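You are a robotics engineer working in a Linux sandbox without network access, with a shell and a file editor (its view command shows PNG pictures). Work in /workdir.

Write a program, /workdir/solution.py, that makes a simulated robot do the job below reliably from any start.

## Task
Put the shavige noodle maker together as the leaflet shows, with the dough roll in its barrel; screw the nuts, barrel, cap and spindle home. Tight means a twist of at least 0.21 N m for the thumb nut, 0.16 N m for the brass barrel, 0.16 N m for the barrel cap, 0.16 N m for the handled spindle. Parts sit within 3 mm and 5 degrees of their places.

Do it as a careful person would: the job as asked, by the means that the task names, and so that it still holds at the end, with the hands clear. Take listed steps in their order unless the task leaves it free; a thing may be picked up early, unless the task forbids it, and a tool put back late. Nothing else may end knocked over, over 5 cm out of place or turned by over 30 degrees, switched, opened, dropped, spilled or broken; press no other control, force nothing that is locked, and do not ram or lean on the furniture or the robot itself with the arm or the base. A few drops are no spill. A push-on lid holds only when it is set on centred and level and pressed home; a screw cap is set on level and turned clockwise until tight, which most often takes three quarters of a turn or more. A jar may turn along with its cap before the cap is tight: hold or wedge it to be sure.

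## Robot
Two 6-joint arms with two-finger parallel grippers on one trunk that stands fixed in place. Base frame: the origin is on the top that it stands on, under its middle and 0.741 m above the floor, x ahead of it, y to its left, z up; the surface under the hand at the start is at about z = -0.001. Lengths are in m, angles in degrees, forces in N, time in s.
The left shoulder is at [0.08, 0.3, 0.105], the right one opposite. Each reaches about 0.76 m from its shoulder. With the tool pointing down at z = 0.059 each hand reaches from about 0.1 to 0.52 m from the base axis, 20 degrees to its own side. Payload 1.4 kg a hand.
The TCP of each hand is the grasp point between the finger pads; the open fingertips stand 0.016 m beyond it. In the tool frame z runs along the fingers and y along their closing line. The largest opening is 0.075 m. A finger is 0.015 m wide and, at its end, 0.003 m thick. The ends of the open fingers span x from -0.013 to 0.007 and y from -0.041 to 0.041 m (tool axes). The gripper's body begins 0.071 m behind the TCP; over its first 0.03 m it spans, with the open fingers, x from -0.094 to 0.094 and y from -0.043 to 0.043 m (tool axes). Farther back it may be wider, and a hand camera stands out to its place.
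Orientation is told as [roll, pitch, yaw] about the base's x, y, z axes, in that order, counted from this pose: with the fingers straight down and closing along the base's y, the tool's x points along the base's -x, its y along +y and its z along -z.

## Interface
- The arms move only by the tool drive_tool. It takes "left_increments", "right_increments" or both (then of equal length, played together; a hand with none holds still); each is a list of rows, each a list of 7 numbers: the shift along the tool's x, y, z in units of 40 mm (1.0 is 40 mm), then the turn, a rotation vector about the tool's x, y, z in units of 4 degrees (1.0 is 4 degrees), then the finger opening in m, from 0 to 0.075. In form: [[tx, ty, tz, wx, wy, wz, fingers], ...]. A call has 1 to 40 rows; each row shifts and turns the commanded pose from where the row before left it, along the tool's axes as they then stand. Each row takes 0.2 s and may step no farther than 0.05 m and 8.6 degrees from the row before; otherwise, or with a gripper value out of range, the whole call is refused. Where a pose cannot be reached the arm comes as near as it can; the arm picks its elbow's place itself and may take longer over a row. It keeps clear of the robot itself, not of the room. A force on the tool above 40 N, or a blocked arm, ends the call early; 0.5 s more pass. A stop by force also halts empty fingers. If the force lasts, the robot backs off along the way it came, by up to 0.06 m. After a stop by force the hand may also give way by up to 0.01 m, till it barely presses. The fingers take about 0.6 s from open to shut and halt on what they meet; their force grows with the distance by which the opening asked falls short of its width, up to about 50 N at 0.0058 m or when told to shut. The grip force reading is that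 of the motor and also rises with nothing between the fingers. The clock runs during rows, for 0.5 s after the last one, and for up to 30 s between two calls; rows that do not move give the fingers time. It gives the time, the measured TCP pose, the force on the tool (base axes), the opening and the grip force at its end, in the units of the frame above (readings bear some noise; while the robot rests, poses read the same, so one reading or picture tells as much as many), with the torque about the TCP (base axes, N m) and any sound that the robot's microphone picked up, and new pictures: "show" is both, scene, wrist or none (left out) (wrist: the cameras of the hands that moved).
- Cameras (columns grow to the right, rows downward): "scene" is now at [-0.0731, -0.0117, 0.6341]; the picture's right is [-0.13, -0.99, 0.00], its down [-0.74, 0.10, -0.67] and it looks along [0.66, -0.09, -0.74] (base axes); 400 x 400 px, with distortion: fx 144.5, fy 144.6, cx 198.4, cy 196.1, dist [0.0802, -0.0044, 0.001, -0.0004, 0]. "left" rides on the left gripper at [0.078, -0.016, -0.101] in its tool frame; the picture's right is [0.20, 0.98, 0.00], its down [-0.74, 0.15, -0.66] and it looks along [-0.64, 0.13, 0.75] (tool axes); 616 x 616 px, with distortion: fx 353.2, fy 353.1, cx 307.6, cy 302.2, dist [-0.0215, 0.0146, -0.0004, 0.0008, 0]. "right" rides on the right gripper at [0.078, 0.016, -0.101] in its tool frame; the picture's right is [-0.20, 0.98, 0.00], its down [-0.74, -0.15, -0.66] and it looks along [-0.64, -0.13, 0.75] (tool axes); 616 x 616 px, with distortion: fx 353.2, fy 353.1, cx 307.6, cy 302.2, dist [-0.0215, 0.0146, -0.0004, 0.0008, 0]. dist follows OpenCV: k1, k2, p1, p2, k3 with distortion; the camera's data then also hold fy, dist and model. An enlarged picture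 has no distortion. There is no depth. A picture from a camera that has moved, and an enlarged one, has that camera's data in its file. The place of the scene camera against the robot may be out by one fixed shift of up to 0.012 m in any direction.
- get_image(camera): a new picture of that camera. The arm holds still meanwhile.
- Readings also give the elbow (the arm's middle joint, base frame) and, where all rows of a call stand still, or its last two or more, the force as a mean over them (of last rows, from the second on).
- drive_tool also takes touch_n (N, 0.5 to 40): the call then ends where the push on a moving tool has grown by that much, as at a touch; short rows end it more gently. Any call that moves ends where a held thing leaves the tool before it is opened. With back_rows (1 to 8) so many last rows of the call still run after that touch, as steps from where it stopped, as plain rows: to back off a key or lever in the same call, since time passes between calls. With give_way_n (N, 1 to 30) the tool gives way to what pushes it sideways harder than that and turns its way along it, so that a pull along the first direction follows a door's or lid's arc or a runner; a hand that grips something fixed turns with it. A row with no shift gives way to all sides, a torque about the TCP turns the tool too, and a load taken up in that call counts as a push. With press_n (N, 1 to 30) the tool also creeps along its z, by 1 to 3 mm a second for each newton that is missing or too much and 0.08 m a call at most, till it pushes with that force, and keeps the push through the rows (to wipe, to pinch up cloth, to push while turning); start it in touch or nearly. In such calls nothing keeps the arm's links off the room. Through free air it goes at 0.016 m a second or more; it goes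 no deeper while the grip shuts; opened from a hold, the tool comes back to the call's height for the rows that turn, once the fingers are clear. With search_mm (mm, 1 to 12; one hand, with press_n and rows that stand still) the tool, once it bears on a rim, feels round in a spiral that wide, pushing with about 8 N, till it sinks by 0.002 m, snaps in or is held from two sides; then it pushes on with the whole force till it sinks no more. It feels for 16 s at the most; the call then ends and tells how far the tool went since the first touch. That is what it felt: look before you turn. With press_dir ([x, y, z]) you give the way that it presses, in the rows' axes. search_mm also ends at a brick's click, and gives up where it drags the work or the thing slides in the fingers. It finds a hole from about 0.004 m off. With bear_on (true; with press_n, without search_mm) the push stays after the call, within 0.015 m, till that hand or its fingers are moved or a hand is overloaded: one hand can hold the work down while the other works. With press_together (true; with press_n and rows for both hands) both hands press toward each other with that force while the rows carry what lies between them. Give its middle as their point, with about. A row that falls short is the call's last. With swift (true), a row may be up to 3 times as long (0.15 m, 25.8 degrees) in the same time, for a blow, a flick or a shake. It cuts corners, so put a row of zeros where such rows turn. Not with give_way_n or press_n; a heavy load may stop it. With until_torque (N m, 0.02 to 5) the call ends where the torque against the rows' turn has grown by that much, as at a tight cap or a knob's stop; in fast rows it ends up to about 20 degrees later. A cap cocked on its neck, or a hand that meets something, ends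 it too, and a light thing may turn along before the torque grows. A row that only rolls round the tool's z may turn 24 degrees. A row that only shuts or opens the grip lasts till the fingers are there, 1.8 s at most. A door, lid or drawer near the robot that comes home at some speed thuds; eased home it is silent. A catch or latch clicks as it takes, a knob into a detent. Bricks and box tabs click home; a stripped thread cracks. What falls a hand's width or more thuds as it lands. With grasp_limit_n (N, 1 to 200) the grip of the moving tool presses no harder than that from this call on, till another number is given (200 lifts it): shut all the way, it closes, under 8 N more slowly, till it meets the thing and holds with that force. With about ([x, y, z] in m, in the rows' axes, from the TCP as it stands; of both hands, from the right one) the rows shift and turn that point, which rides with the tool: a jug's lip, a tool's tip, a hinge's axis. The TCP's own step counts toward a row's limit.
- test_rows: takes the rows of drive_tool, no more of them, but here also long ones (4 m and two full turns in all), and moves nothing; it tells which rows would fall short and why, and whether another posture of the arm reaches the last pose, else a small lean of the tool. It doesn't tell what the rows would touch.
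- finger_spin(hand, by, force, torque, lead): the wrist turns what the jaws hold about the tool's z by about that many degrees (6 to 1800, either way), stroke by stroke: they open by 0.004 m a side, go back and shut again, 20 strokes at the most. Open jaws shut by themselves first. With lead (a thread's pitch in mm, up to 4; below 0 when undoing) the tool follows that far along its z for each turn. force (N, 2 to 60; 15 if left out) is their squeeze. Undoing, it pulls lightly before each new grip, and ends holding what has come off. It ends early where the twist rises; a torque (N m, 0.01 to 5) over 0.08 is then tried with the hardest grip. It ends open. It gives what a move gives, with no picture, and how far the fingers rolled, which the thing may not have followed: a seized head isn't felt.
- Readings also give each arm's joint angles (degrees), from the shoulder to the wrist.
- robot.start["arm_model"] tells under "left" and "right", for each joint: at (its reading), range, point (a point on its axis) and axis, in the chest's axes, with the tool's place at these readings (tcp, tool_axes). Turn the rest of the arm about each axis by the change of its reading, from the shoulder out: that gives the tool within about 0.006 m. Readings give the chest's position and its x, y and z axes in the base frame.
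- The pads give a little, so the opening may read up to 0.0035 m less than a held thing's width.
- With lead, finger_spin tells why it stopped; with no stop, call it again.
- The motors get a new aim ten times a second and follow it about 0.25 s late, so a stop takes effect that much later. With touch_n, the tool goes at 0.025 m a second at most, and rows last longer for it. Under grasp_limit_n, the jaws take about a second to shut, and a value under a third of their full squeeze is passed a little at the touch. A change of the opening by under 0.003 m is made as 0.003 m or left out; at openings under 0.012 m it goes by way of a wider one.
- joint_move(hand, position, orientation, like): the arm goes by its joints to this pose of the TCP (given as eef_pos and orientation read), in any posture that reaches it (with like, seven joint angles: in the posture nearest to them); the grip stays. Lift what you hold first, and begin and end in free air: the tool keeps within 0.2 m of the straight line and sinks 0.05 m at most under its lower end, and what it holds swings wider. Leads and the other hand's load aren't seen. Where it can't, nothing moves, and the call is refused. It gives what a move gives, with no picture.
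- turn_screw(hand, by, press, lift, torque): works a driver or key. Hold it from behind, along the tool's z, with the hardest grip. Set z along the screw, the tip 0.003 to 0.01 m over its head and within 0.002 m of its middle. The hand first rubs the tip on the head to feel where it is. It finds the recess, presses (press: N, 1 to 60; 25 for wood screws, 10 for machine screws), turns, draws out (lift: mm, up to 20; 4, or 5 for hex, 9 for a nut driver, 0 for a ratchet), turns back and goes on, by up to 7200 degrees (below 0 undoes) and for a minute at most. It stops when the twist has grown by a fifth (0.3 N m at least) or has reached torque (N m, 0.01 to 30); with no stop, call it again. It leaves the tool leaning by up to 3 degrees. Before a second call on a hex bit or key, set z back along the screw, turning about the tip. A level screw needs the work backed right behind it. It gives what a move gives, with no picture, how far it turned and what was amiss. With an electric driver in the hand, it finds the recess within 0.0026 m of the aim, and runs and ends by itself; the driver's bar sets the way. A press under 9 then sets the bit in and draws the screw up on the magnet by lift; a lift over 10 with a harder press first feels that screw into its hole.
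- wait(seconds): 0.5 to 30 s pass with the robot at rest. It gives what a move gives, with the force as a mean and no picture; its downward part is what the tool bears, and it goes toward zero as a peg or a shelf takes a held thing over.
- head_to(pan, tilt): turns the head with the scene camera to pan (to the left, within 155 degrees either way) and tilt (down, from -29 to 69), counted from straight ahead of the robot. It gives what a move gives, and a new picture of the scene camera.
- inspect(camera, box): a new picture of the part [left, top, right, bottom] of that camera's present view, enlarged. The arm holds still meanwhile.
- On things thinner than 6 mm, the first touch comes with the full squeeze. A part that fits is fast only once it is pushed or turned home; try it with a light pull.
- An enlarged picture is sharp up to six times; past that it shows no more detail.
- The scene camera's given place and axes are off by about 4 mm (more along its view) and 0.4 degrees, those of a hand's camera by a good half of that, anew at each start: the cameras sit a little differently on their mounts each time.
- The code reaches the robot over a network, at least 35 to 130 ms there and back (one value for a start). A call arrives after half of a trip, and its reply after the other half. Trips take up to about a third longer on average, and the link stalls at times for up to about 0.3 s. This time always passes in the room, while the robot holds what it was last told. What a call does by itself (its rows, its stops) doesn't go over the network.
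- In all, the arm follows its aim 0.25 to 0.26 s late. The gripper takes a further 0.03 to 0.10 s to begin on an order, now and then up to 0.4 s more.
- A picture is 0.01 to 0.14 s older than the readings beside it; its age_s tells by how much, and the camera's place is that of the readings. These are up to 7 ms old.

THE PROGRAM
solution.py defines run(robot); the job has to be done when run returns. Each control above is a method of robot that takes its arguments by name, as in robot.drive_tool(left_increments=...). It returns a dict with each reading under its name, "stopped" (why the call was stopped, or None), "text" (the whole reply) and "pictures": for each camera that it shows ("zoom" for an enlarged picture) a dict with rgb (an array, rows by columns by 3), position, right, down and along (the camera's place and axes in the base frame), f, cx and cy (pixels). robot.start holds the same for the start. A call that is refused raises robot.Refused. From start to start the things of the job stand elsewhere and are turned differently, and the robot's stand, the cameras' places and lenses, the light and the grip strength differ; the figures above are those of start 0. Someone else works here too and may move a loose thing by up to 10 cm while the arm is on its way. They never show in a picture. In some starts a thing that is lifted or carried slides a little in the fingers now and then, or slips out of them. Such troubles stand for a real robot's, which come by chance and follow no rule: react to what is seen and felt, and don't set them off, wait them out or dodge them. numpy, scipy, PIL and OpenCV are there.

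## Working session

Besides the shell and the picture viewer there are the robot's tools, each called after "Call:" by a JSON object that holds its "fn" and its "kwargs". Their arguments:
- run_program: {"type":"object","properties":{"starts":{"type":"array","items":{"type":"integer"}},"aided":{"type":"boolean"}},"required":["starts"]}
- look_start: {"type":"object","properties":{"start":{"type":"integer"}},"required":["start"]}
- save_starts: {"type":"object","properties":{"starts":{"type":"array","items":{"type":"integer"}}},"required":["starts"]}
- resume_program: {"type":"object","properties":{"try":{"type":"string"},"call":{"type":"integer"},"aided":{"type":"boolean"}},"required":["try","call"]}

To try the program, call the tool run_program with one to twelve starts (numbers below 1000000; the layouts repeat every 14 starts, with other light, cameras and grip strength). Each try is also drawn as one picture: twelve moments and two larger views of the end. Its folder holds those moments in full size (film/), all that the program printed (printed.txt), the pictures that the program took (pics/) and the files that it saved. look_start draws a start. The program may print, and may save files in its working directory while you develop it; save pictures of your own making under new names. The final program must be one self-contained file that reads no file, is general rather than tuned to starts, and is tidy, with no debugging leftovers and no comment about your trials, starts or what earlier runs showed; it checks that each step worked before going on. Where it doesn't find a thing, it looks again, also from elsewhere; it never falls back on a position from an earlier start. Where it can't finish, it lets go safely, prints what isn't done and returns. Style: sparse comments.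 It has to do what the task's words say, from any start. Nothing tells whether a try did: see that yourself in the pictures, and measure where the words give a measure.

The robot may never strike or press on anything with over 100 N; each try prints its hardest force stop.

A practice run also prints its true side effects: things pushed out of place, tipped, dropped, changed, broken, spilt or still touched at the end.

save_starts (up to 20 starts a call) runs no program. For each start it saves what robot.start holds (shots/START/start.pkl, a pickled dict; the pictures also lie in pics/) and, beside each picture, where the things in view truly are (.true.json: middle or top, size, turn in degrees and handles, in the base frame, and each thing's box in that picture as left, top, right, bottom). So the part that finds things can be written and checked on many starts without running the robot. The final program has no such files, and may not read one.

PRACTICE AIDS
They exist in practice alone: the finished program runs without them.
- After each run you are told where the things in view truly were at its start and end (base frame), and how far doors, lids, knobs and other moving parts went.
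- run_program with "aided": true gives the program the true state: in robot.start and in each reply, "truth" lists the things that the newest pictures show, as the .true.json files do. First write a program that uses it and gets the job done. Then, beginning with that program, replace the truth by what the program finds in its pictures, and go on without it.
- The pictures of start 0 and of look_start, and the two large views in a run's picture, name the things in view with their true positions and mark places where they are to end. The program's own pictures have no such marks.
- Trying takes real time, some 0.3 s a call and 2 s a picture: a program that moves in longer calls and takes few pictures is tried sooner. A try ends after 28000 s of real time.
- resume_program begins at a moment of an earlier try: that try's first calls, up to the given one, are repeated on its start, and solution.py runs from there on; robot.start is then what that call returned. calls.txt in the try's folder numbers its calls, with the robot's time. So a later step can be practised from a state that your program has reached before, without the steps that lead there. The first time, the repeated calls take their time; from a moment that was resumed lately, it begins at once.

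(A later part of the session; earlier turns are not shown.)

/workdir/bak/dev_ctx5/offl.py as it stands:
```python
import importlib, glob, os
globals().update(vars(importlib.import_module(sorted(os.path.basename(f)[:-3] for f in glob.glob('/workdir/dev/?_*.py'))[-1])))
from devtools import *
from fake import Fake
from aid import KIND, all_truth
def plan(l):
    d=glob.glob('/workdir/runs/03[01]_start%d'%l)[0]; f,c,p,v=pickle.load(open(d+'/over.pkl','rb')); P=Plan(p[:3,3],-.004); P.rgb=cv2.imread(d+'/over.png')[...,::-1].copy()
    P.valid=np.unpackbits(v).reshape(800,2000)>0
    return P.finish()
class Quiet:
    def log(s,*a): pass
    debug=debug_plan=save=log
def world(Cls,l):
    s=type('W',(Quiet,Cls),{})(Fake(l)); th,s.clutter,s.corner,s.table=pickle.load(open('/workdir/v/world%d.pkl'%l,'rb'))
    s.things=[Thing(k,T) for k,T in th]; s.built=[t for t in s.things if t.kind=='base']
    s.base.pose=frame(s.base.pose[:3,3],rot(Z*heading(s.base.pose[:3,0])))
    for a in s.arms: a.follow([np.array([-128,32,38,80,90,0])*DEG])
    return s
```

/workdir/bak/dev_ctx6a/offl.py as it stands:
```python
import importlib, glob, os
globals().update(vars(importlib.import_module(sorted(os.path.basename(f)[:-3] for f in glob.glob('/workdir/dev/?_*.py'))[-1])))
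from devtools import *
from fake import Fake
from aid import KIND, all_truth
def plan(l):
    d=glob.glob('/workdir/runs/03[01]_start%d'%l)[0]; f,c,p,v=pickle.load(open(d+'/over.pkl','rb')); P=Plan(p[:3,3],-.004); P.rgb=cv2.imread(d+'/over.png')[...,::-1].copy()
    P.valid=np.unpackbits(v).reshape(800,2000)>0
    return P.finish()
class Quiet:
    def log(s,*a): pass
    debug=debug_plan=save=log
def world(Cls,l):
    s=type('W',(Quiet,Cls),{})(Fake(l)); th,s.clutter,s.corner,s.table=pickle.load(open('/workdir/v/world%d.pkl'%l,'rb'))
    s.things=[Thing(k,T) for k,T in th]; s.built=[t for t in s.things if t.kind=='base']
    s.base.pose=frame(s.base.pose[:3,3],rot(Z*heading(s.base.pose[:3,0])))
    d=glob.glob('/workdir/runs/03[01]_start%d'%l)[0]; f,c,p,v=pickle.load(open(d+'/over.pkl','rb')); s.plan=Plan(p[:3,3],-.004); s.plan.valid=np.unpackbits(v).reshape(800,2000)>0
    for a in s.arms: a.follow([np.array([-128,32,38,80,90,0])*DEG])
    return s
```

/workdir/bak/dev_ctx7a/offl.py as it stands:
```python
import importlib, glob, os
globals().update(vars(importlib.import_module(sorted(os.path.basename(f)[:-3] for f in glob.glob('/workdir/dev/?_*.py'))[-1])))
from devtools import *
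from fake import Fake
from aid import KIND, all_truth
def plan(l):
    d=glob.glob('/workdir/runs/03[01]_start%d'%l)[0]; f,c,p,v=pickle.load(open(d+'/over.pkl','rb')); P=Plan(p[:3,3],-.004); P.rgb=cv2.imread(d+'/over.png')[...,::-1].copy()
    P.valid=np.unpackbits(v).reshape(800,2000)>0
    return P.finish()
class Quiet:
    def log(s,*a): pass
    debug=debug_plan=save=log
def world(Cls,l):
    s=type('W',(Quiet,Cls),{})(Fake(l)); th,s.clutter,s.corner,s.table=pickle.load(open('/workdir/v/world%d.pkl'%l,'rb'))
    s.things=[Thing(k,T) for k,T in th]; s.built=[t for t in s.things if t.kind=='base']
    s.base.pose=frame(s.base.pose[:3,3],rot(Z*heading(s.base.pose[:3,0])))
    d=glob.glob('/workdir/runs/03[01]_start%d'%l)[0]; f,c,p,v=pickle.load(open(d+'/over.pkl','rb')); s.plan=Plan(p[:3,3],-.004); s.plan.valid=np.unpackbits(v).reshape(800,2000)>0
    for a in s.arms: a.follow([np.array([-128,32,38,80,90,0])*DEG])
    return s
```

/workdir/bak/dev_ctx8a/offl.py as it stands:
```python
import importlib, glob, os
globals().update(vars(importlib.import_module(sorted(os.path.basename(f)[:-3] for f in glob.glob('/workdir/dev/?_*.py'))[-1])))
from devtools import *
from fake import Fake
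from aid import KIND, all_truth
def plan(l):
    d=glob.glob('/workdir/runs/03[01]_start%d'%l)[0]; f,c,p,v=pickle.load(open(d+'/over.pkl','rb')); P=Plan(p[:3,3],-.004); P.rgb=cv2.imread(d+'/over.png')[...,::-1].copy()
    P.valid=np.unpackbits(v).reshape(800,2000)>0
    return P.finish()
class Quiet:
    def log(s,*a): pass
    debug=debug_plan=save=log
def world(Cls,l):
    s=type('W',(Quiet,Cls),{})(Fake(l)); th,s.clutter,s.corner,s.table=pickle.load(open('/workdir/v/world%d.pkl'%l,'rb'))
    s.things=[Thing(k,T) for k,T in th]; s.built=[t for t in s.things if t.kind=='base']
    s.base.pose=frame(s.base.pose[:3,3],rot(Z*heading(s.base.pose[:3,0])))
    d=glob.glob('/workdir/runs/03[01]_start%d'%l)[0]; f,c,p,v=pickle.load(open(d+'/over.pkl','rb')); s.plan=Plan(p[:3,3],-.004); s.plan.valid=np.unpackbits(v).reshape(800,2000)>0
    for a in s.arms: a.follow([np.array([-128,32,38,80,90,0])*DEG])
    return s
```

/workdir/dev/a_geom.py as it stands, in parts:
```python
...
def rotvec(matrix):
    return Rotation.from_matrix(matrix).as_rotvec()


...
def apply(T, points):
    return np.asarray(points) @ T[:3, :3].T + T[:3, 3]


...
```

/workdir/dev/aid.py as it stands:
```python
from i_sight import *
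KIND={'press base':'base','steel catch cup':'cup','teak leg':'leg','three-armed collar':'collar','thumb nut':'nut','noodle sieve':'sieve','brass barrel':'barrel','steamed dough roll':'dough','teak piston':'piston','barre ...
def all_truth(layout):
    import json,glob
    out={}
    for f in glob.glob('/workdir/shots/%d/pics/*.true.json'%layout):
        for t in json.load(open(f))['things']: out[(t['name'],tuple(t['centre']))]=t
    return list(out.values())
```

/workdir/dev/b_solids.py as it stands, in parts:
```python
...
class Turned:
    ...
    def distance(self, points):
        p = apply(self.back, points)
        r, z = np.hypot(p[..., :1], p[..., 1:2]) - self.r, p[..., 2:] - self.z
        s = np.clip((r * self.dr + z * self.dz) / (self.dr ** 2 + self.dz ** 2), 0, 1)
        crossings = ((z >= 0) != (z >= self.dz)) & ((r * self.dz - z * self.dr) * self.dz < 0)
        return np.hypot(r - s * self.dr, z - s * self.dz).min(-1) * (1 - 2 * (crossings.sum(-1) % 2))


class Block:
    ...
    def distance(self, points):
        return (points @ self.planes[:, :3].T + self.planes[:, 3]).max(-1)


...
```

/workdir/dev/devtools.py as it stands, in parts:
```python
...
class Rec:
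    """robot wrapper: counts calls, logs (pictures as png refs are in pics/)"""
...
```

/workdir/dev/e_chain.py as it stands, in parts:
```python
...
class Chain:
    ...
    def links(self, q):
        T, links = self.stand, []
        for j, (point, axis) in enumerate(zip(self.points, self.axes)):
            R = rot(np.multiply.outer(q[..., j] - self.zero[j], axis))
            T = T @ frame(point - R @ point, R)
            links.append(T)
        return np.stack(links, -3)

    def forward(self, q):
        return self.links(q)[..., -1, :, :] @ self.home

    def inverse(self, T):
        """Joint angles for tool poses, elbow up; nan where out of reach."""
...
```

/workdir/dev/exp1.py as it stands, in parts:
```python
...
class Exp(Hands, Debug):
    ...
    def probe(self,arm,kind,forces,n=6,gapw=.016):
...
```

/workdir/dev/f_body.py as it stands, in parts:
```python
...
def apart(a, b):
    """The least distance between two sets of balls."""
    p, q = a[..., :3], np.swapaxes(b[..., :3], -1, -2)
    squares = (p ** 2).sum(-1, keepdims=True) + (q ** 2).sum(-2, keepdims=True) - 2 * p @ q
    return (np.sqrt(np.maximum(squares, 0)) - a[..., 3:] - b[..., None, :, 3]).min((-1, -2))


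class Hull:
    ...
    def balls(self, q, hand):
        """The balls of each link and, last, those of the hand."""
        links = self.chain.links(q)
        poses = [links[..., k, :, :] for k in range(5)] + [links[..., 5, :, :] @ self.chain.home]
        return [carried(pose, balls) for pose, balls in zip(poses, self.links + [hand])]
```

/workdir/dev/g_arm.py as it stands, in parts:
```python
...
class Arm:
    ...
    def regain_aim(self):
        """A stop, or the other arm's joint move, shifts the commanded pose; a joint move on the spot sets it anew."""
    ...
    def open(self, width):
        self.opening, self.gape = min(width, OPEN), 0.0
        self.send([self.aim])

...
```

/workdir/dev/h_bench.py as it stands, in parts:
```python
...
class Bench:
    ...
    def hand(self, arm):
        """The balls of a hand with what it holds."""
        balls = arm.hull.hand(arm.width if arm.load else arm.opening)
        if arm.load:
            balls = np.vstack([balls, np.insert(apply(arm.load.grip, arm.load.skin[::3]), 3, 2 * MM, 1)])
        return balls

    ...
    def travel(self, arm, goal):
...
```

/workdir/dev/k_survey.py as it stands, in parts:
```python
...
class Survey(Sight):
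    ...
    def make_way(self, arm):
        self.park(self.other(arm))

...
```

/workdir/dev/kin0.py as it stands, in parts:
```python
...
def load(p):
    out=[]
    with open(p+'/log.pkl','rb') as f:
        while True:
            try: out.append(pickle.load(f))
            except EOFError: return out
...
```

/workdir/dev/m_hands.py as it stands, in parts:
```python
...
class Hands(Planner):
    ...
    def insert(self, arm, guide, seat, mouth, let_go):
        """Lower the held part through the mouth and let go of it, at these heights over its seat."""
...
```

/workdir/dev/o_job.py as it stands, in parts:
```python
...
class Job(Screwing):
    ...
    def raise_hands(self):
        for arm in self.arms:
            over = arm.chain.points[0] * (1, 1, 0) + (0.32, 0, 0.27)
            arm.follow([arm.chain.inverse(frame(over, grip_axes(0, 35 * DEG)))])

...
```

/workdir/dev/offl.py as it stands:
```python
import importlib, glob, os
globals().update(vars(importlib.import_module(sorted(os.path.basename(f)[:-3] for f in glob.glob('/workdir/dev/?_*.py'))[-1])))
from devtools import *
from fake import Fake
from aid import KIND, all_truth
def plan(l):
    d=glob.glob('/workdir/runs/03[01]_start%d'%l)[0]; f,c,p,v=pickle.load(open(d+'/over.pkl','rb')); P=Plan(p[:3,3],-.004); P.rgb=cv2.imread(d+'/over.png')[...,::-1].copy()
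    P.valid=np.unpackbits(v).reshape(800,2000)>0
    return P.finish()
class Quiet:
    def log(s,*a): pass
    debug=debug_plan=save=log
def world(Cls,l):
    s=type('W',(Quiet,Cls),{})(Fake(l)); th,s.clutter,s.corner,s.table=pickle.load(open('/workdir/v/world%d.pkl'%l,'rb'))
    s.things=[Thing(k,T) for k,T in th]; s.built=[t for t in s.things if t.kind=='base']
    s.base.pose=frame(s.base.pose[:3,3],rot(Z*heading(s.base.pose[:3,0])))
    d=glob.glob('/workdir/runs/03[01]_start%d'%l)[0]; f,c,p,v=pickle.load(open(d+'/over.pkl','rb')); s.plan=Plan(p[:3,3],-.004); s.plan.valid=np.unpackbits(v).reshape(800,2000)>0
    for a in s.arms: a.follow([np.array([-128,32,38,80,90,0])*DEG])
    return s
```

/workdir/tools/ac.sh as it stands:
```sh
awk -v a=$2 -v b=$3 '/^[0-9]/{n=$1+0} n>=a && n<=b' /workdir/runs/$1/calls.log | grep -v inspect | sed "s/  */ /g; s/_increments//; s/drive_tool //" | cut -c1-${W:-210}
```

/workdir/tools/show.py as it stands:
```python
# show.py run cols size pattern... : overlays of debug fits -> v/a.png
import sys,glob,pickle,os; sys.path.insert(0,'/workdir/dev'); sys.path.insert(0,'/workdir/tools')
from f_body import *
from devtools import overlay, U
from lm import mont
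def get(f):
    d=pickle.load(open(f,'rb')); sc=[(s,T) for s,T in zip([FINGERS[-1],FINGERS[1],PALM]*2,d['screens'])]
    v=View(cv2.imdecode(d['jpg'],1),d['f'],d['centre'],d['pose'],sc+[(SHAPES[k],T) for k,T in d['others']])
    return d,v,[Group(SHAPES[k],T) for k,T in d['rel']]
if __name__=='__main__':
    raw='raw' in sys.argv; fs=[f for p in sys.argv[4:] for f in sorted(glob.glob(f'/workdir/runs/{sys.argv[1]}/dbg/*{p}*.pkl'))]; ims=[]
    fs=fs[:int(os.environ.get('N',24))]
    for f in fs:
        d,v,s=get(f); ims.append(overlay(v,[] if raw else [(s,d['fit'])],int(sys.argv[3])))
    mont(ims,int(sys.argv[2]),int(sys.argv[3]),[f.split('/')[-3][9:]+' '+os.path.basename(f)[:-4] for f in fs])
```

Call:
{"fn": "run_program", "kwargs": {"starts": [11,12,13,14,16,19], "aided": true}}

```text
start 11: the program ran to its end; ended at 792 s after 438 calls; force stops 0; side effects: none; picture: runs/040_start11/film.png
truly, at the start (base frame, m): steel catch cup middle [0.176, -0.49, 0.006], turned 120.0 degrees; teak leg middle [0.286, 0.098, 0.021], turned -2.0 degrees; teak leg middle [0.134, -0.023, 0.021], turned -104.0 degrees; teak leg middle [0.449, -0.311, 0.021], turned -131.0 degrees; three-armed collar middle [0.361, -0.027, 0.001], turned 173.0 degrees; noodle sieve middle [0.232, -0.577, -0.003], turned 56.0 degrees; steamed dough roll middle [0.461, -0.172, 0.009], turned 125.0 degrees; thumb nut middle [0.155, -0.153, -0.001], turned 40.0 degrees; thumb nut middle [0.177, 0.073, -0.001], turned 39.0 degrees; thumb nut middle [0.215, -0.091, -0.001], turned -159.0 degrees; brass barrel middle [0.367, -0.407, 0.019], turned -36.0 degrees; barrel cap middle [0.38, -0.526, 0.012], turned 56.0 degrees; handled spindle middle [0.589, -0.537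, 0.001], turned 148.0 degrees; chilli powder cup middle [0.411, 0.313, 0.011], turned 89.0 degrees; cardamom cup middle [0.331, 0.314, 0.011], turned 89.0 degrees; window cup lid middle [0.41, 0.233, 0.001], turned 89.0 degrees
truly, at the end (base frame, m): steel catch cup middle [0.295, -0.102, 0.006], turned -53.0 degrees; teak leg middle [0.288, 0.136, 0.003], turned -5.0 degrees; teak leg middle [0.136, 0.081, 0.003], turned 16.0 degrees; teak leg middle [0.162, -0.037, 0.003], turned -62.0 degrees; three-armed collar middle [0.412, -0.07, 0.001], turned 155.0 degrees; noodle sieve middle [0.256, -0.057, -0.003], turned 167.0 degrees; steamed dough roll middle [0.241, -0.003, 0.01], turned 147.0 degrees; teak piston middle [0.185, 0.05, 0.004], turned 43.0 degrees; thumb nut middle [0.183, -0.145, -0.001], turned 11.0 degrees; thumb nut middle [0.092, -0.101, -0.001], turned -175.0 degrees; thumb nut middle [0.354, 0.048, -0.001], turned -141.0 degrees; brass barrel middle [0.341, -0.457, 0.029], turned 136.0 degrees; barrel cap middle [0.264, 0.043, 0.014], turned 93.0 degrees; handled spindle middle [0.42, -0.665, 0.001], turned 92.0 degrees; masoor dal cup middle [0.329, 0.154, 0.011], turned 89.0 degrees; window cup lid middle [0.409, 0.153, 0.001], turned 89.0 degrees

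start 12: the program ran to its end; ended at 784 s after 434 calls; force stops 0; side effects: none; picture: runs/040_start12/film.png
truly, at the start (base frame, m): teak leg middle [0.293, 0.092, 0.027], turned 102.0 degrees; teak leg middle [0.233, 0.174, 0.027], turned -154.0 degrees; teak leg middle [0.16, -0.133, 0.027], turned -124.0 degrees; three-armed collar middle [0.411, 0.053, 0.007], turned 98.0 degrees; noodle sieve middle [0.234, -0.276, 0.003], turned -176.0 degrees; steamed dough roll middle [0.23, -0.42, 0.015], turned -89.0 degrees; teak piston middle [0.465, -0.215, 0.01], turned -122.0 degrees; thumb nut middle [0.082, -0.032, 0.005], turned 31.0 degrees; thumb nut middle [0.215, 0.035, 0.005], turned -28.0 degrees; thumb nut middle [0.162, 0.047, 0.005], turned -157.0 degrees; brass barrel middle [0.45, -0.53, 0.025], turned 147.0 degrees; barrel cap middle [0.376, -0.414, 0.018], turned -17.0 degrees; handled spindle middle [0.568, -0.415, 0.036], turned -150.0 degrees; tiffin tin middle [0.18, -0.627, 0.021], turned 90.0 degrees; window cup lid middle [0.383, 0.256, 0.007], turned 90.0 degrees; window cup lid middle [0.383, 0.336, 0.007], turned 90.0 degrees
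truly, at the end (base frame, m):

start 13: the program ran to its end; ended at 765 s after 437 calls; force stops 0; side effects: none; picture: runs/040_start13/film.png
truly, at the start (base frame, m): steel catch cup middle [0.302, -0.189, 0.008], turned -46.0 degrees; teak leg middle [0.33, 0.176, 0.023], turned 22.0 degrees; teak leg middle [0.391, -0.21, 0.023], turned 65.0 degrees; three-armed collar middle [0.434, 0.181, 0.003], turned -77.0 degrees; noodle sieve middle [0.196, -0.256, -0.001], turned -53.0 degrees; steamed dough roll middle [0.494, -0.188, 0.015], turned 97.0 degrees; teak piston middle [0.285, -0.28, 0.006], turned 88.0 degrees; thumb nut middle [0.376, 0.302, 0.001], turned -164.0 degrees; thumb nut middle [0.185, 0.092, 0.001], turned 114.0 degrees; thumb nut middle [0.167, 0.218, 0.001], turned -8.0 degrees; brass barrel middle [0.153, -0.1, 0.02], turned -21.0 degrees; barrel cap middle [0.467, -0.39, 0.013], turned -142.0 degrees; handled spindle middle [0.617, -0.304, 0.003], turned 84.0 degrees; window cup lid middle [0.394, 0.375, 0.003], turned 93.0 degrees; masoor dal cup middle [0.314, 0.371, 0.013], turned 93.0 degrees; spindle holder middle [0.51, -0.29, 0.011], turned 93.0 degrees
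truly, at the end (base frame, m): steel catch cup middle [0.362, -0.401, 0.008], turned -75.0 degrees; teak leg middle [0.229, 0.165, 0.004], turned -125.0 degrees; teak leg middle [0.264, -0.16, 0.004], turned 107.0 degrees; three-armed collar middle [0.455, 0.134, 0.003], turned -81.0 degrees; noodle sieve middle [0.207, 0.236, -0.001], turned -55.0 degrees; steamed dough roll middle [0.357, -0.28, 0.011], turned 90.0 degrees; teak piston middle [0.158, 0.007, 0.006], turned 151.0 degrees; thumb nut middle [0.394, 0.061, 0.006], turned -74.0 degrees; thumb nut middle [0.183, 0.128, 0.001], turned 61.0 degrees; brass barrel middle [0.26, 0.046, 0.02], turned 140.0 degrees; barrel cap middle [0.148, -0.135, 0.016], turned -17.0 degrees; handled spindle middle [0.215, -0.111, 0.003], turned 174.0 degrees; press base middle [0.34, -0.024, 0.04], turned -87.0 degrees; urad dal cup middle [0.234, 0.366, 0.013], turned 93.0 degrees; masoor dal cup middle [0.314, 0.371, 0.013], turned 93.0 degrees; cumin cup middle [0.23, 0.446, 0.013], turned 93.0 degrees

start 14: the program ran to its end; ended at 789 s after 430 calls; force stops 0; side effects: none; picture: runs/040_start14/film.png
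truly, at the start (base frame, m): steel catch cup middle [0.34, -0.192, 0.006], turned 87.0 degrees; teak leg middle [0.177, 0.008, 0.021], turned 170.0 degrees; teak leg middle [0.254, 0.278, 0.021], turned -34.0 degrees; teak leg middle [0.476, 0.079, 0.021], turned -93.0 degrees; three-armed collar middle [0.462, 0.184, 0.001], turned 80.0 degrees; noodle sieve middle [0.323, -0.452, -0.003], turned -163.0 degrees; steamed dough roll middle [0.482, -0.155, 0.011], turned 80.0 degrees; teak piston middle [0.398, -0.321, 0.003], turned 92.0 degrees; thumb nut middle [0.19, 0.081, -0.001], turned 49.0 degrees; thumb nut middle [0.323, 0.135, -0.001], turned 34.0 degrees; thumb nut middle [0.204, -0.104, -0.001], turned -110.0 degrees; brass barrel middle [0.5, -0.427, 0.018], turned -151.0 degrees; barrel cap middle [0.149, -0.191, 0.011], turned -68.0 degrees; handled spindle middle [0.192, -0.314, 0.001], turned -76.0 degrees; masoor dal cup middle [0.345, 0.345, 0.011], turned 87.0 degrees; window cup lid middle [0.425, 0.341, 0.001], turned 87.0 degrees
truly, at the end (base frame, m):

start 16: the program ran to its end; ended at 722 s after 408 calls; force stops 0; side effects: none; picture: runs/040_start16/film.png
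truly, at the start (base frame, m): steel catch cup middle [0.297, -0.411, 0.01], turned -12.0 degrees; teak leg middle [0.455, -0.182, 0.025], turned 80.0 degrees; teak leg middle [0.162, -0.125, 0.025], turned 62.0 degrees; teak leg middle [0.224, -0.122, 0.025], turned 27.0 degrees; three-armed collar middle [0.432, -0.017, 0.005], turned 174.0 degrees; noodle sieve middle [0.065, -0.455, 0.001], turned 86.0 degrees; steamed dough roll middle [0.21, -0.551, 0.013], turned -131.0 degrees; teak piston middle [0.205, -0.461, 0.007], turned -39.0 degrees; thumb nut middle [0.223, 0.063, 0.003], turned 135.0 degrees; thumb nut middle [0.178, -0.204, 0.003], turned -64.0 degrees; thumb nut middle [0.116, -0.193, 0.003], turned -155.0 degrees; brass barrel middle [0.329, -0.124, 0.022], turned -176.0 degrees; barrel cap middle [0.343, -0.671, 0.015], turned -145.0 degrees; handled spindle middle [0.505, -0.64, 0.005], turned 174.0 degrees; chilli powder cup middle [0.431, 0.285, 0.015], turned 84.0 degrees; cardamom cup middle [0.351, 0.293, 0.015], turned 84.0 degrees
truly, at the end (base frame, m): steel catch cup middle [0.317, -0.516, 0.01], turned -24.0 degrees; teak leg middle [0.327, -0.013, 0.006], turned 137.0 degrees; teak leg middle [0.145, 0.062, 0.006], turned -44.0 degrees; teak leg middle [0.1, -0.148, 0.006], turned -51.0 degrees; three-armed collar middle [0.205, -0.066, 0.005], turned -164.0 degrees; noodle sieve middle [0.312, -0.831, 0.001], turned 132.0 degrees; steamed dough roll middle [0.198, -0.614, 0.013], turned -141.0 degrees; teak piston middle [0.374, -0.606, 0.007], turned -31.0 degrees; thumb nut middle [0.199, 0.023, 0.003], turned 135.0 degrees; thumb nut middle [0.262, 0.095, 0.003], turned 111.0 degrees; thumb nut middle [0.63, -0.055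, 0.008], turned 150.0 degrees; brass barrel middle [0.329, -0.126, 0.022], turned -127.0 degrees; barrel cap middle [0.328, -0.623, 0.018], turned 40.0 degrees; handled spindle middle [0.209, -0.694, 0.005], turned 115.0 degrees; masoor dal cup middle [0.334, 0.134, 0.015], turned 84.0 degrees; window cup lid middle [0.414, 0.126, 0.005], turned 84.0 degrees

start 19: the program ran to its end; ended at 757 s after 398 calls; force stops 0; side effects: none; picture: runs/040_start19/film.png
truly, at the start (base frame, m): steel catch cup middle [0.25, -0.513, 0.005], turned -161.0 degrees; teak leg middle [0.426, -0.238, 0.02], turned -178.0 degrees; teak leg middle [0.388, -0.007, 0.02], turned -121.0 degrees; teak leg middle [0.101, -0.096, 0.02], turned 180.0 degrees; three-armed collar middle [0.375, -0.142, 0.0], turned 177.0 degrees; noodle sieve middle [0.165, -0.242, -0.004], turned -179.0 degrees; steamed dough roll middle [0.42, -0.699, 0.008], turned -137.0 degrees; teak piston middle [0.144, -0.652, 0.003], turned -137.0 degrees; thumb nut middle [0.514, -0.095, -0.002], turned 51.0 degrees; thumb nut middle [0.207, -0.071, -0.002], turned -141.0 degrees; thumb nut middle [0.173, -0.385, -0.002], turned 74.0 degrees; brass barrel middle [0.331, -0.619, 0.018], turned -23.0 degrees; barrel cap middle [0.066, -0.524, 0.011], turned -158.0 degrees; handled spindle middle [0.554, -0.653, 0.0], turned -67.0 degrees; chilli powder cup middle [0.388, 0.212, 0.01], turned 88.0 degrees; round spice tin middle [0.317, 0.369, 0.023], turned -92.0 degrees
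truly, at the end (base frame, m): steel catch cup middle [0.225, -0.555, 0.005], turned -169.0 degrees; teak leg middle [0.154, 0.043, 0.002], turned -167.0 degrees; teak leg middle [0.136, 0.117, 0.002], turned 6.0 degrees; teak leg middle [0.142, -0.102, 0.02], turned 169.0 degrees; three-armed collar middle [0.295, -0.146, 0.0], turned 155.0 degrees; noodle sieve middle [0.106, 0.159, -0.004], turned 84.0 degrees; steamed dough roll middle [0.381, -0.052, 0.009], turned -51.0 degrees; teak piston middle [0.219, 0.023, 0.011], turned 42.0 degrees; thumb nut middle [0.192, -0.024, -0.002], turned 147.0 degrees; thumb nut middle [0.239, 0.088, 0.004], turned 159.0 degrees; thumb nut middle [0.274, 0.058, -0.002], turned -98.0 degrees; brass barrel middle [0.352, 0.015, 0.022], turned -58.0 degrees; barrel cap middle [0.19, -0.189, 0.011], turned -58.0 degrees; handled spindle middle [0.554, -0.653, 0.0], turned -67.0 degrees; urad dal cup middle [0.221, 0.058, 0.01], turned 91.0 degrees; masoor dal cup middle [0.321, 0.075, 0.01], turned 78.0 degrees
```

```bash
cd /workdir; grep -H "DROP\|LOST\|TROUBLE" runs/040_*/log.txt | sed 's/runs.040_start//; s/.log.txt//; s/  */ /g; s/from \[[^]]*\]//; s/to \[[^]]*\]//; s/ [0-9]*s / /; s/\.[0-9]*//g; s/DROP //; s/ *tilt / t/g; s/dist /d/' | sort -k2,2 | cut -c1-70 | tr '\n' ';'
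```

```text
12:419 LOST nut;12:434 LOST cup;14:380 LOST nut;14:400 LOST barrel;14:415 LOST cap;14:430 LOST nut;11:234 TROUBLE the leg is not where it was;11:363 TROUBLE the right arm did not get where it was sent;13:137 TROUBLE the right arm did not get where it was sent;13:437 TROUBLE the nut is not where it was;14:242 TROUBLE a pose is out of reach;16:297 TROUBLE the nut is not where it was;16:338 TROUBLE the fingers did not close on the barrel;19:204 TROUBLE the right arm did not get where it was sent;19:389 TROUBLE the right arm did not get where it was sent;11:207 barrel t38 t0 d33;12:118 barrel t110 t95 d153;13:119 barrel t71 t94 d166;19:352 barrel t52 t87 d68;11:100 cap t1 t135 d73;12:351 cap t37 t138 d192;16:372 cap t51 t136 d41;11:401 collar t1 t0 d20;12:264 collar t2 t0 d26;13:211 collar t8 t0 d16;14:342 collar t1 t0 d17;16:157 collar t2 t0 d11;19:242 collar t1 t0 d20;11:384 cup t8 t0 d43;13:101 cup t9 t0 d28;14:360 cup t9 t0 d30;16:238 cup t9 t0 d14;19:100 cup t10 t0 d18;11:226 dough t63 t90 d33;12:155 dough t9 t90 d67;13:429 dough t0 t0 d30;16:328 dough t39 t0 d23;19:225 dough t21 t90 d107;11:140 leg t26 t90 d95;11:305 leg t36 t90 d10;12:138 leg t23 t90 d71;12:247 leg t0 t90 d37;12:98 leg t9 t90 d47;13:227 leg t31 t90 d52;13:244 leg t9 t90 d64;13:263 leg t56 t90 d75;14:107 leg t9 t90 d87;14:262 leg t9 t90 d131;14:281 leg t46 t90 d128;16:134 leg t54 t90 d123;16:221 leg t32 t90 d40;16:94 leg t9 t90 d96;19:140 leg t54 t90 d114;19:158 leg t2 t90 d52;11:119 nut t52 t180 d164;11:247 nut t43 t0 d193;12:312 nut t22 t0 d186;12:368 nut t58 t0 d96;13:361 nut t30 t90 d227;13:378 nut t55 t156 d101;14:125 nut t55 t90 d193;16:115 nut t53 t0 d183;16:353 nut t9 t90 d190;19:261 nut t58 t90 d123;19:332 nut t0 t0 d34;19:373 nut t9 t0 d177;11:326 piston t9 t0 d13;12:226 piston t32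 t90 d32;13:151 piston t9 t0 d12;14:173 piston t10 t0 d11;16:206 piston t29 t0 d59;19:312 piston t42 t90 d58;11:156 sieve t9 t0 d8;12:205 sieve t43 t0 d137;13:319 sieve t20 t0 d351;14:145 sieve t51 t0 d364;16:254 sieve t42 t0 d184;19:118 sieve t41 t0 d162;11:350 spindle t90 t90 d72;12:333 spindle t1 t0 d7;13:343 spindle t92 t90 d24;14:231 spindle t90 t90 d62;16:311 spindle t89 t90 d12;
```

```bash
cd /workdir && for x in "11 363" "13 137" "19 204" "19 389"; do set -- $x; echo == $x; W=260 sh tools/ac.sh 040_start$1 $(($2-5)) $2 | grep -v "get_image\|joint_move"; done; grep -H "out of reach" runs/040*/calls.log runs/038*/calls.log | sed 's/.*start\([0-9]*\).calls.log:\([0-9]*\) .*(row [0-9]*: /\1:\2 /' | cut -c1-100
```

```text
== 11 363
358 677.5 {'right': 5} None 
360 678.8 {'right': 1} None 
361 680.4 {'right': 1, 'grasp_limit_n': 25} None 
362 681.8 {'right': 4} None 
363 683.4 {'right': 8} None right hand out of reach, approached as far as the arm can: row 5 (row 5: the arm would meet the robot's body; short by 0.007 m and 6.0 degrees)
== 13 137
132 274.7 {'right': 1, 'grasp_limit_n': 40} None 
133 276.2 {'right': 4} None 
134 280.3 {'right': 17} None right hand out of reach, approached as far as the arm can: row 17 (row 17: the arm would meet the robot's body; short by 0.005 m and 1.0 degrees)
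136 281.2 {'right': 1} None 
137 282.6 {'right': 3} None right hand out of reach, approached as far as the arm can: row 1 (row 1: the arm would meet the robot's body; short by 0.01 m and 3.0 degrees)
== 19 204
200 379.9 {'right': 5} None 
202 382.5 {'right': 1, 'grasp_limit_n': 40} None 
203 383.9 {'right': 4} None 
204 387.3 {'right': 21} None right hand out of reach, approached as far as the arm can: row 14 (row 14: the arm would meet the robot's body; short by 0.02 m and 7.0 degrees)
== 19 389
384 738.6 {'right': 5} None 
386 739.9 {'right': 1} None 
387 741.5 {'right': 1, 'grasp_limit_n': 25} None 
388 742.9 {'right': 4} None 
389 744.9 {'right': 8} None right hand out of reach, approached as far as the arm can: row 7 (row 7: the arm would meet the robot's body; short by 0.007 m and 6.0 degrees)
11:243 the arm would meet the robot's body; short by 0.002 m and 3.0 degrees)
11:248 joint 4 at its end (1 is at the shoulder); short by 0.017 m and 2.0 degrees)
11:363 the arm would meet the robot's body; short by 0.007 m and 6.0 degrees)
13:134 the arm would meet the robot's body; short by 0.005 m and 1.0 degrees)
13:137 the arm would meet the robot's body; short by 0.01 m and 3.0 degrees)
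13:259 the arm would meet the robot's body; short by 0.007 m and 2.0 degrees)
19:204 the arm would meet the robot's body; short by 0.02 m and 7.0 degrees)
19:389 the arm would meet the robot's body; short by 0.007 m and 6.0 degrees)
1:269 the arm can't take that pose from this posture; short by 0.0 m and 3.0 degrees)
1:416 the arm would meet the robot's body; short by 0.012 m and 0.0 degrees)
6:563 the arm would meet the robot's body; short by 0.007 m and 0.0 degrees)
6:571 the arm would meet the robot's body; short by 0.011 m and 1.0 degrees)
6:579 the arm would meet the robot's body; short by 0.003 m and 0.0 degrees)
6:584 the arm would meet the robot's body; short by 0.019 m and 2.0 degrees)
6:586 joint 4 at its end (1 is at the shoulder); short by 0.012 m and 2.0 degrees)
6:587 joint 4 at its end (1 is at the shoulder); short by 0.023 m and 3.0 degrees)
```

```bash
cd /workdir && N=36 python tools/show.py '040_start*' 8 240 'tumbled*nut' 'tumbled*sieve' raw
```

```text
(no output)
```

View /workdir/v/a.png

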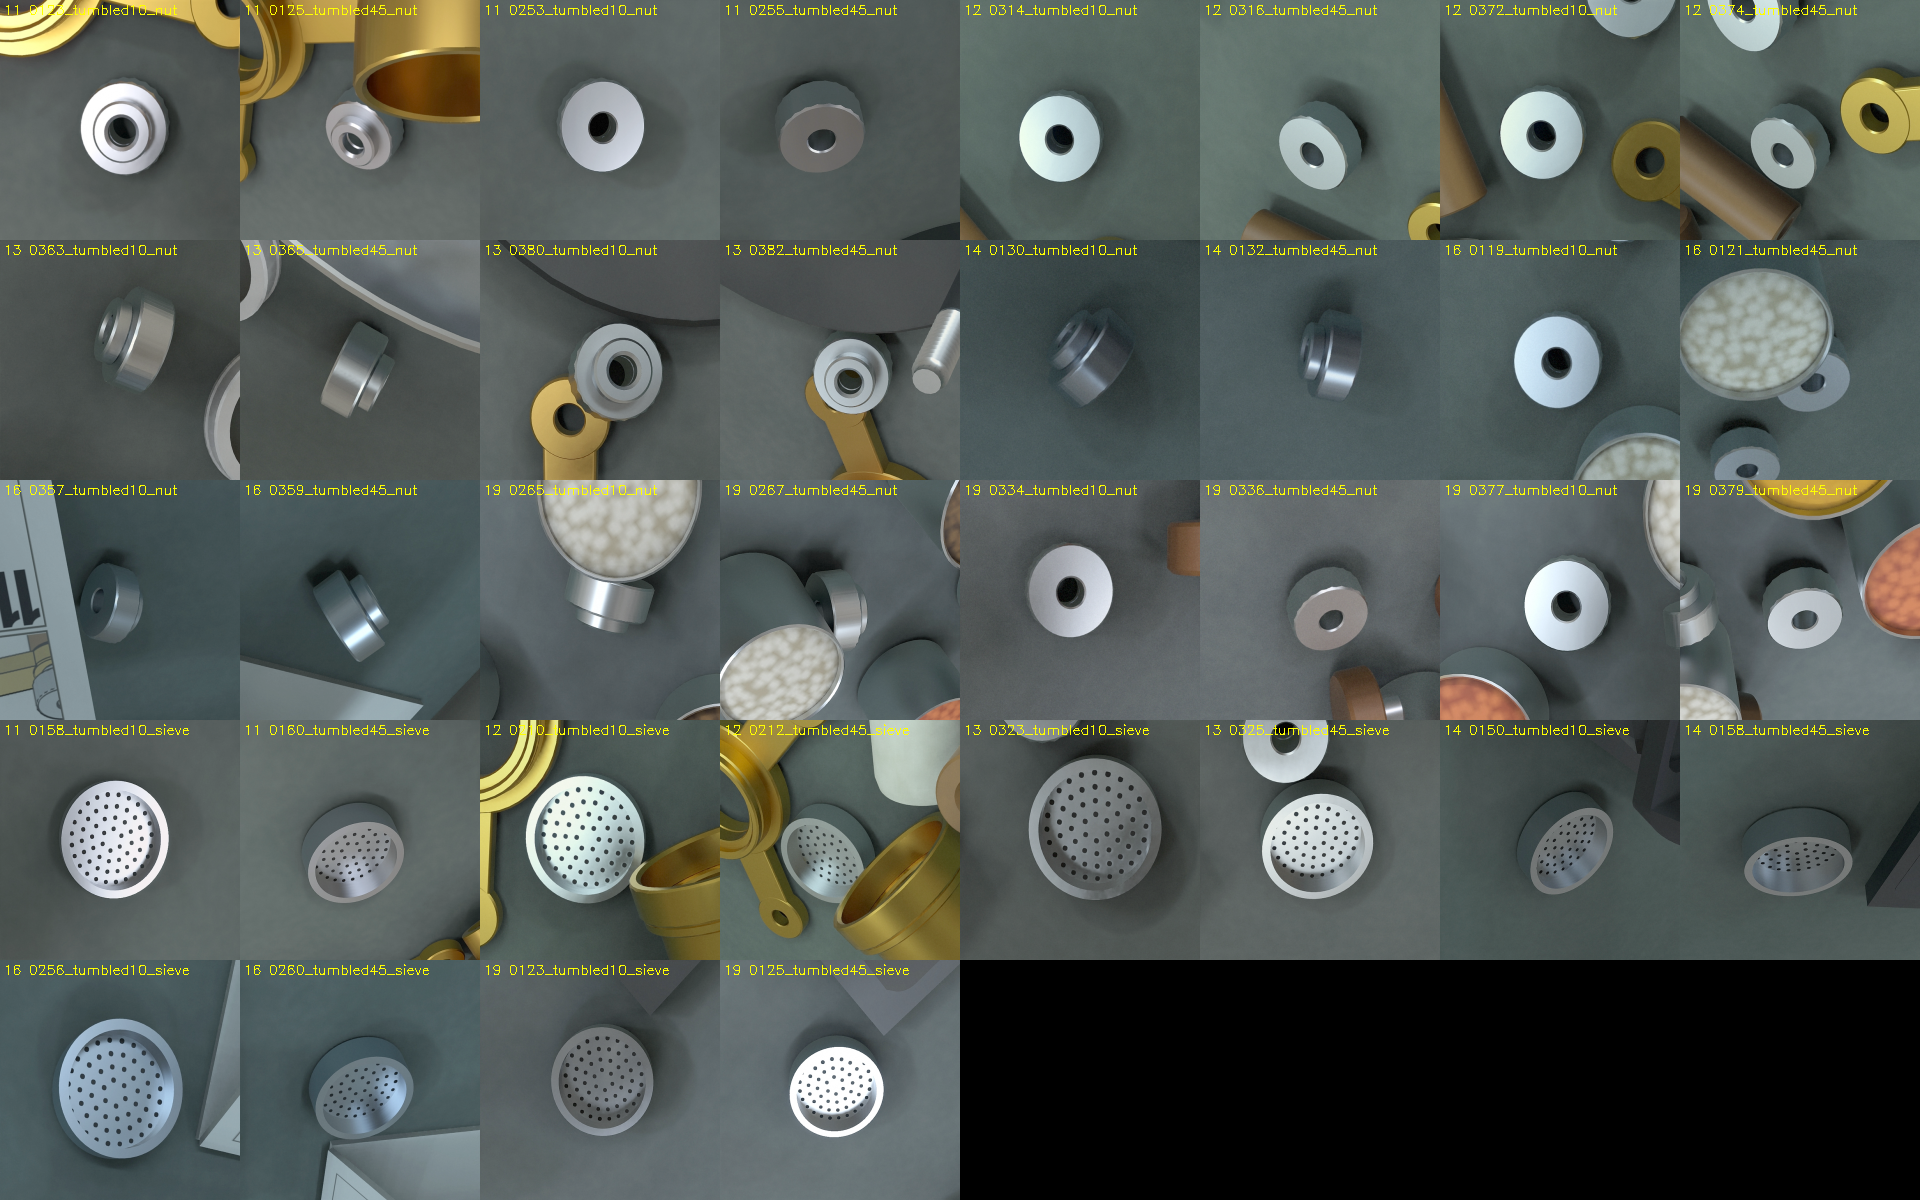

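```bash
cd /workdir
cat > solution.py <<'EOF'
import sys, traceback, re; sys.path.insert(0,'/workdir/bak/dev_ctx8a')
from o_job import *
from devtools import *
class E(Job,Debug): pass
def run(robot):
    e=E(Rec(robot)); e.raise_hands(); out=[]
    seed=int(os.getcwd().split('start')[1]); rng=np.random.default_rng(seed)
    arm=e.arms[seed%2]; e.make_way(arm)
    e.travel(arm,np.array([0,5,85,55,90,0])*DEG); arm.regain_aim()
    t=time.time()
    while len(out)<2500 and time.time()-t<400:
        q=rng.uniform([-135,-70,25,-86,10,-116],[120,80,170,86,170,116])*DEG
        T=arm.chain.forward(q)
        if not 0<T[2,3]<.4 or not abs(arm.chain.inverse(T)-q).max()<1e-3: continue
        if norm((T[:3,3]-arm.chain.points[0])[:2])>.3 and rng.random()<.7: continue
        Q=np.linspace(arm.aim,q,25); P=arm.chain.forward(Q); st=inv(P[:-1])@P[1:]; w=rng.choice([.025,.075])
        rows=np.c_[st[:,:3,3]/.04,rotvec(st[:,:3,:3])/(4*DEG),np.full(len(st),w)]
        try: out.append((arm.side,Q,w,robot.test_rows(**{arm.side+'_increments':rows.tolist()})['text'].split('\n')[0]))
        except robot.Refused: pass
    pickle.dump(out,open('probe.pkl','wb')); print(len(out))
EOF
```

```text
(no output)
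```

Call:
{"fn": "run_program", "kwargs": {"starts": [6,7], "aided": true}}

```text
start 6: the program ran to its end; ended at 167 s after 2507 calls; force stops 0; side effects: none; picture: runs/041_start6/film.png
truly, at the start (base frame, m): steel catch cup middle [0.195, -0.223, 0.006], turned -37.0 degrees; teak leg middle [0.253, 0.198, 0.021], turned 39.0 degrees; teak leg middle [0.207, 0.166, 0.021], turned -175.0 degrees; teak leg middle [0.149, 0.069, 0.021], turned -129.0 degrees; three-armed collar middle [0.373, 0.209, 0.001], turned -74.0 degrees; noodle sieve middle [0.134, -0.064, -0.003], turned 77.0 degrees; steamed dough roll middle [0.376, -0.408, 0.009], turned 177.0 degrees; teak piston middle [0.198, -0.319, 0.004], turned -166.0 degrees; thumb nut middle [0.092, 0.182, -0.001], turned 137.0 degrees; thumb nut middle [0.451, 0.062, -0.001], turned -53.0 degrees; thumb nut middle [0.141, 0.12, -0.001], turned 67.0 degrees; brass barrel middle [0.309, -0.208, 0.019], turned 12.0 degrees; barrel cap middle [0.369, -0.335, 0.012], turned 101.0 degrees; handled spindle middle [0.458, -0.271, 0.0], turned -93.0 degrees; window cup lid middle [0.377, 0.356, 0.001], turned 91.0 degrees; spindle holder middle [0.471, -0.312, 0.009], turned 91.0 degrees
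truly, at the end (base frame, m): steel catch cup middle [0.195, -0.223, 0.006], turned -37.0 degrees; teak leg middle [0.253, 0.198, 0.021], turned 39.0 degrees; teak leg middle [0.207, 0.166, 0.021], turned -175.0 degrees; teak leg middle [0.149, 0.069, 0.021], turned -129.0 degrees; three-armed collar middle [0.373, 0.209, 0.001], turned -74.0 degrees; noodle sieve middle [0.134, -0.064, -0.003], turned 77.0 degrees; steamed dough roll middle [0.376, -0.408, 0.009], turned 177.0 degrees; teak piston middle [0.198, -0.319, 0.004], turned -166.0 degrees; thumb nut middle [0.092, 0.182, -0.001], turned 137.0 degrees; thumb nut middle [0.451, 0.062, -0.001], turned -53.0 degrees; thumb nut middle [0.141, 0.12, -0.001], turned 67.0 degrees; brass barrel middle [0.309, -0.208, 0.019], turned 12.0 degrees; barrel cap middle [0.369, -0.335, 0.012], turned 101.0 degrees; handled spindle middle [0.458, -0.271, 0.0], turned -93.0 degrees; black cover knob middle [0.457, 0.358, 0.005], turned 91.0 degrees; window cup lid middle [0.377, 0.356, 0.001], turned 91.0 degrees
2500

start 7: the program ran to its end; ended at 176 s after 2507 calls; force stops 0; side effects: none; picture: runs/041_start7/film.png
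truly, at the start (base frame, m): steel catch cup middle [0.142, -0.109, 0.009], turned 3.0 degrees; teak leg middle [0.161, 0.021, 0.024], turned 36.0 degrees; teak leg middle [0.234, 0.156, 0.024], turned -38.0 degrees; teak leg middle [0.202, -0.123, 0.024], turned 86.0 degrees; three-armed collar middle [0.389, 0.185, 0.004], turned -48.0 degrees; noodle sieve middle [0.376, -0.274, 0.0], turned 32.0 degrees; steamed dough roll middle [0.482, -0.058, 0.012], turned 60.0 degrees; thumb nut middle [0.198, 0.098, 0.002], turned -78.0 degrees; thumb nut middle [0.134, 0.246, 0.002], turned -115.0 degrees; thumb nut middle [0.056, 0.124, 0.002], turned 172.0 degrees; brass barrel middle [0.286, -0.172, 0.032], turned 86.0 degrees; barrel cap middle [0.274, -0.257, 0.015], turned -161.0 degrees; handled spindle middle [0.497, -0.364, 0.004], turned -87.0 degrees; window cup lid middle [0.404, 0.362, 0.004], turned 91.0 degrees; masoor dal cup middle [0.324, 0.361, 0.014], turned 91.0 degrees; spindle holder middle [0.506, -0.308, 0.012], turned 104.0 degrees
truly, at the end (base frame, m): steel catch cup middle [0.142, -0.109, 0.009], turned 3.0 degrees; teak leg middle [0.161, 0.021, 0.024], turned 36.0 degrees; teak leg middle [0.234, 0.156, 0.024], turned -38.0 degrees; teak leg middle [0.202, -0.123, 0.024], turned 86.0 degrees; three-armed collar middle [0.389, 0.185, 0.004], turned -48.0 degrees; noodle sieve middle [0.376, -0.274, 0.0], turned 32.0 degrees; steamed dough roll middle [0.482, -0.058, 0.012], turned 60.0 degrees; thumb nut middle [0.198, 0.098, 0.002], turned -78.0 degrees; thumb nut middle [0.134, 0.246, 0.002], turned -115.0 degrees; thumb nut middle [0.056, 0.124, 0.002], turned 172.0 degrees; brass barrel middle [0.286, -0.172, 0.032], turned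 86.0 degrees; barrel cap middle [0.274, -0.257, 0.015], turned -161.0 degrees; handled spindle middle [0.497, -0.364, 0.004], turned -87.0 degrees; spindle holder middle [0.506, -0.308, 0.012], turned 104.0 degrees; blue saucer middle [0.459, -0.193, -0.004], turned 91.0 degrees; leaflet middle [0.641, -0.034, 0.127], turned -90.0 degrees
2500
```

```bash
cd /workdir && cat > tools/guard.py <<'EOF'
import sys,re,collections; sys.path.insert(0,'/workdir/dev')
from offl import *
def data(st):
    out=pickle.load(open('/workdir/runs/041_start%d/probe.pkl'%st,'rb')); Q=[];W=[];OK=[]; c=collections.Counter()
    for s,q,w,t in out:
        m=re.search(r'\(row (\d+): ([^;(]*)',t)
        if 'every' in t: k=25
        else: k=int(m.group(1)); c[m.group(2)]+=1
        if k<25 and 'body' in m.group(2): Q.append(q[k]);W.append(w);OK.append(False)
        Q.append(q[k-1]);W.append(w);OK.append(True)
    return np.array(Q),np.array(W),np.array(OK),c
if __name__=='__main__':
  rows=[]
  for st in (6,7):
    w=world(Job,st); arm=w.arms[st%2]; Q,W,OK,c=data(st); print(c)
    for wd in (.025,.075):
        q=Q[W==wd]; hand=arm.hull.hand(wd); links=arm.hull.balls(q,hand); b=links[5]; nl=len(arm.hull.lens)
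        nf=len(hand)-len(PALM_DOTS)-nl
        parts=dict(fing=b[:,:nf],palm=b[:,nf:-nl],cam=b[:,-nl:-9],brk=b[:,-9:-2],mot=b[:,-2:],l4=links[4],l3=links[3],l2=links[2],l1=links[1])
        tg=dict(polefoot=POLE[:3],pole=POLE[3:],foot=links[0][:,:3],shoulder=links[0][:,3:],upper=links[1][:,1:],fore=links[2],l3=links[3])
        D={a+'-plate':np.min([(pl.solids[1].distance(apply(inv(pl.pose),p[...,:3]))-p[...,3]).min(1) for pl in w.plates],0) for a,p in parts.items() if a!='l1'}
        D.update({a+'-'+k:apart(p,v) for a,p in parts.items() for k,v in tg.items() if not(a in('l2','l1') and 'pole' not in k or a in('l4','l3','mot','brk','palm','fing') and k in('fore','l3'))})
        K=list(D); M=np.array([D[k] for k in K])/MM
        rows+=[(K[i],m,o) for i,m,o in zip(M.argmin(0),M.min(0),OK[W==wd])]
  for key in sorted({r[0] for r in rows}):
    a=sorted(r[1] for r in rows if r[0]==key and r[2]); b=sorted(r[1] for r in rows if r[0]==key and not r[2])
    print(key,'ok',len(a),np.percentile(a,[0,5,20]).round() if a else '','bad',len(b),np.percentile(b,[20,50,80,95,100]).round() if b else '')
EOF
python tools/guard.py
```

```text
Counter({"the arm would meet the robot's body": 625, 'the arm would meet the other arm': 27})
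Counter({"the arm would meet the robot's body": 592, 'the arm would meet the other arm': 27})
brk-foot ok 3 [-34. -34. -34.] bad 5 [-38. -31. -20. -15. -13.]
brk-plate ok 12 [-12.  -9.   1.] bad 11 [-5.  1. 13. 18. 20.]
brk-pole ok 3 [-43. -43. -42.] bad 3 [-35. -30. -26. -24. -24.]
brk-polefoot ok 0  bad 1 [-42. -42. -42. -42. -42.]
cam-foot ok 10 [-44. -42. -30.] bad 3 [-16. -16. -15. -14. -14.]
cam-fore ok 353 [13. 27. 36.] bad 0 
cam-l3 ok 1555 [53. 62. 73.] bad 0 
cam-plate ok 138 [-27.  -9.   5.] bad 38 [-14.  -0.  10.  18.  23.]
cam-pole ok 72 [-47. -38. -18.] bad 9 [-41. -39. -31. -30. -29.]
cam-polefoot ok 29 [-41. -36. -30.] bad 14 [-43. -33.  -1.   8.  13.]
cam-shoulder ok 400 [-16. -11.  -6.] bad 174 [-18. -13.  -7.   9.  23.]
cam-upper ok 300 [-14.  -9.  -3.] bad 139 [-15. -10.  -5.  -0.  17.]
fing-foot ok 50 [-41. -35. -26.] bad 72 [-31. -20. -12.  -3.  -2.]
fing-plate ok 347 [-13. -11.  -4.] bad 217 [-11.  -5.   8.  23.  42.]
fing-pole ok 251 [-40. -38. -29.] bad 83 [-38. -33. -23. -13.  -4.]
fing-polefoot ok 104 [-41. -26. -21.] bad 76 [-36. -28. -13.  -0.  23.]
fing-shoulder ok 278 [-18. -13.  -4.] bad 142 [-21. -12.   0.   8.  22.]
fing-upper ok 5 [32. 41. 66.] bad 0 
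l2-plate ok 16 [25. 38. 64.] bad 0 
l2-pole ok 378 [-66. -54.  -7.] bad 47 [-58. -46. -23.   8.  28.]
l2-polefoot ok 2 [55. 56. 58.] bad 3 [-23. -19. -12.  -9.  -8.]
l3-plate ok 18 [-35. -22.  36.] bad 6 [-25. -13.  -6.   4.   8.]
l3-pole ok 104 [-76. -66. -49.] bad 29 [-63. -51. -35.  -1.   6.]
l3-polefoot ok 20 [-43. -40. -24.] bad 11 [-46. -43.  -9.  -5.  -4.]
l3-shoulder ok 286 [ 3. 17. 33.] bad 1 [14. 14. 14. 14. 14.]
l3-upper ok 5 [100. 101. 105.] bad 0 
l4-foot ok 1 [1. 1. 1.] bad 1 [-20. -20. -20. -20. -20.]
l4-plate ok 36 [-37. -29. -19.] bad 23 [-32. -23. -15.  -6.   3.]
l4-pole ok 6 [-61. -58. -49.] bad 7 [-65. -49. -43. -42. -42.]
l4-polefoot ok 2 [-35. -34. -30.] bad 3 [-49. -34. -33. -32. -32.]
l4-shoulder ok 48 [-12.  -9.  -4.] bad 17 [-17. -15.  -2.   6.   9.]
mot-foot ok 0  bad 1 [-28. -28. -28. -28. -28.]
mot-plate ok 11 [-7. -7. -3.] bad 7 [-22.  -6.  -5.  -3.  -3.]
mot-pole ok 8 [-53. -51. -46.] bad 2 [-53. -51. -50. -50. -50.]
mot-polefoot ok 2 [-21. -18.  -9.] bad 0 
mot-shoulder ok 7 [-8. -7. -4.] bad 2 [-11.  -7.  -4.  -3.  -2.]
palm-foot ok 12 [-41. -38. -35.] bad 12 [-34. -25. -10.  -8.  -8.]
palm-plate ok 36 [-12. -11.  -5.] bad 20 [-11.  -7.   4.  17.  17.]
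palm-pole ok 18 [-40. -39. -34.] bad 10 [-39. -38. -34. -33. -33.]
palm-polefoot ok 2 [-7. -6. -5.] bad 1 [-8. -8. -8. -8. -8.]
palm-shoulder ok 72 [-7.  0. 11.] bad 27 [-6.  4.  9. 19. 29.]
```

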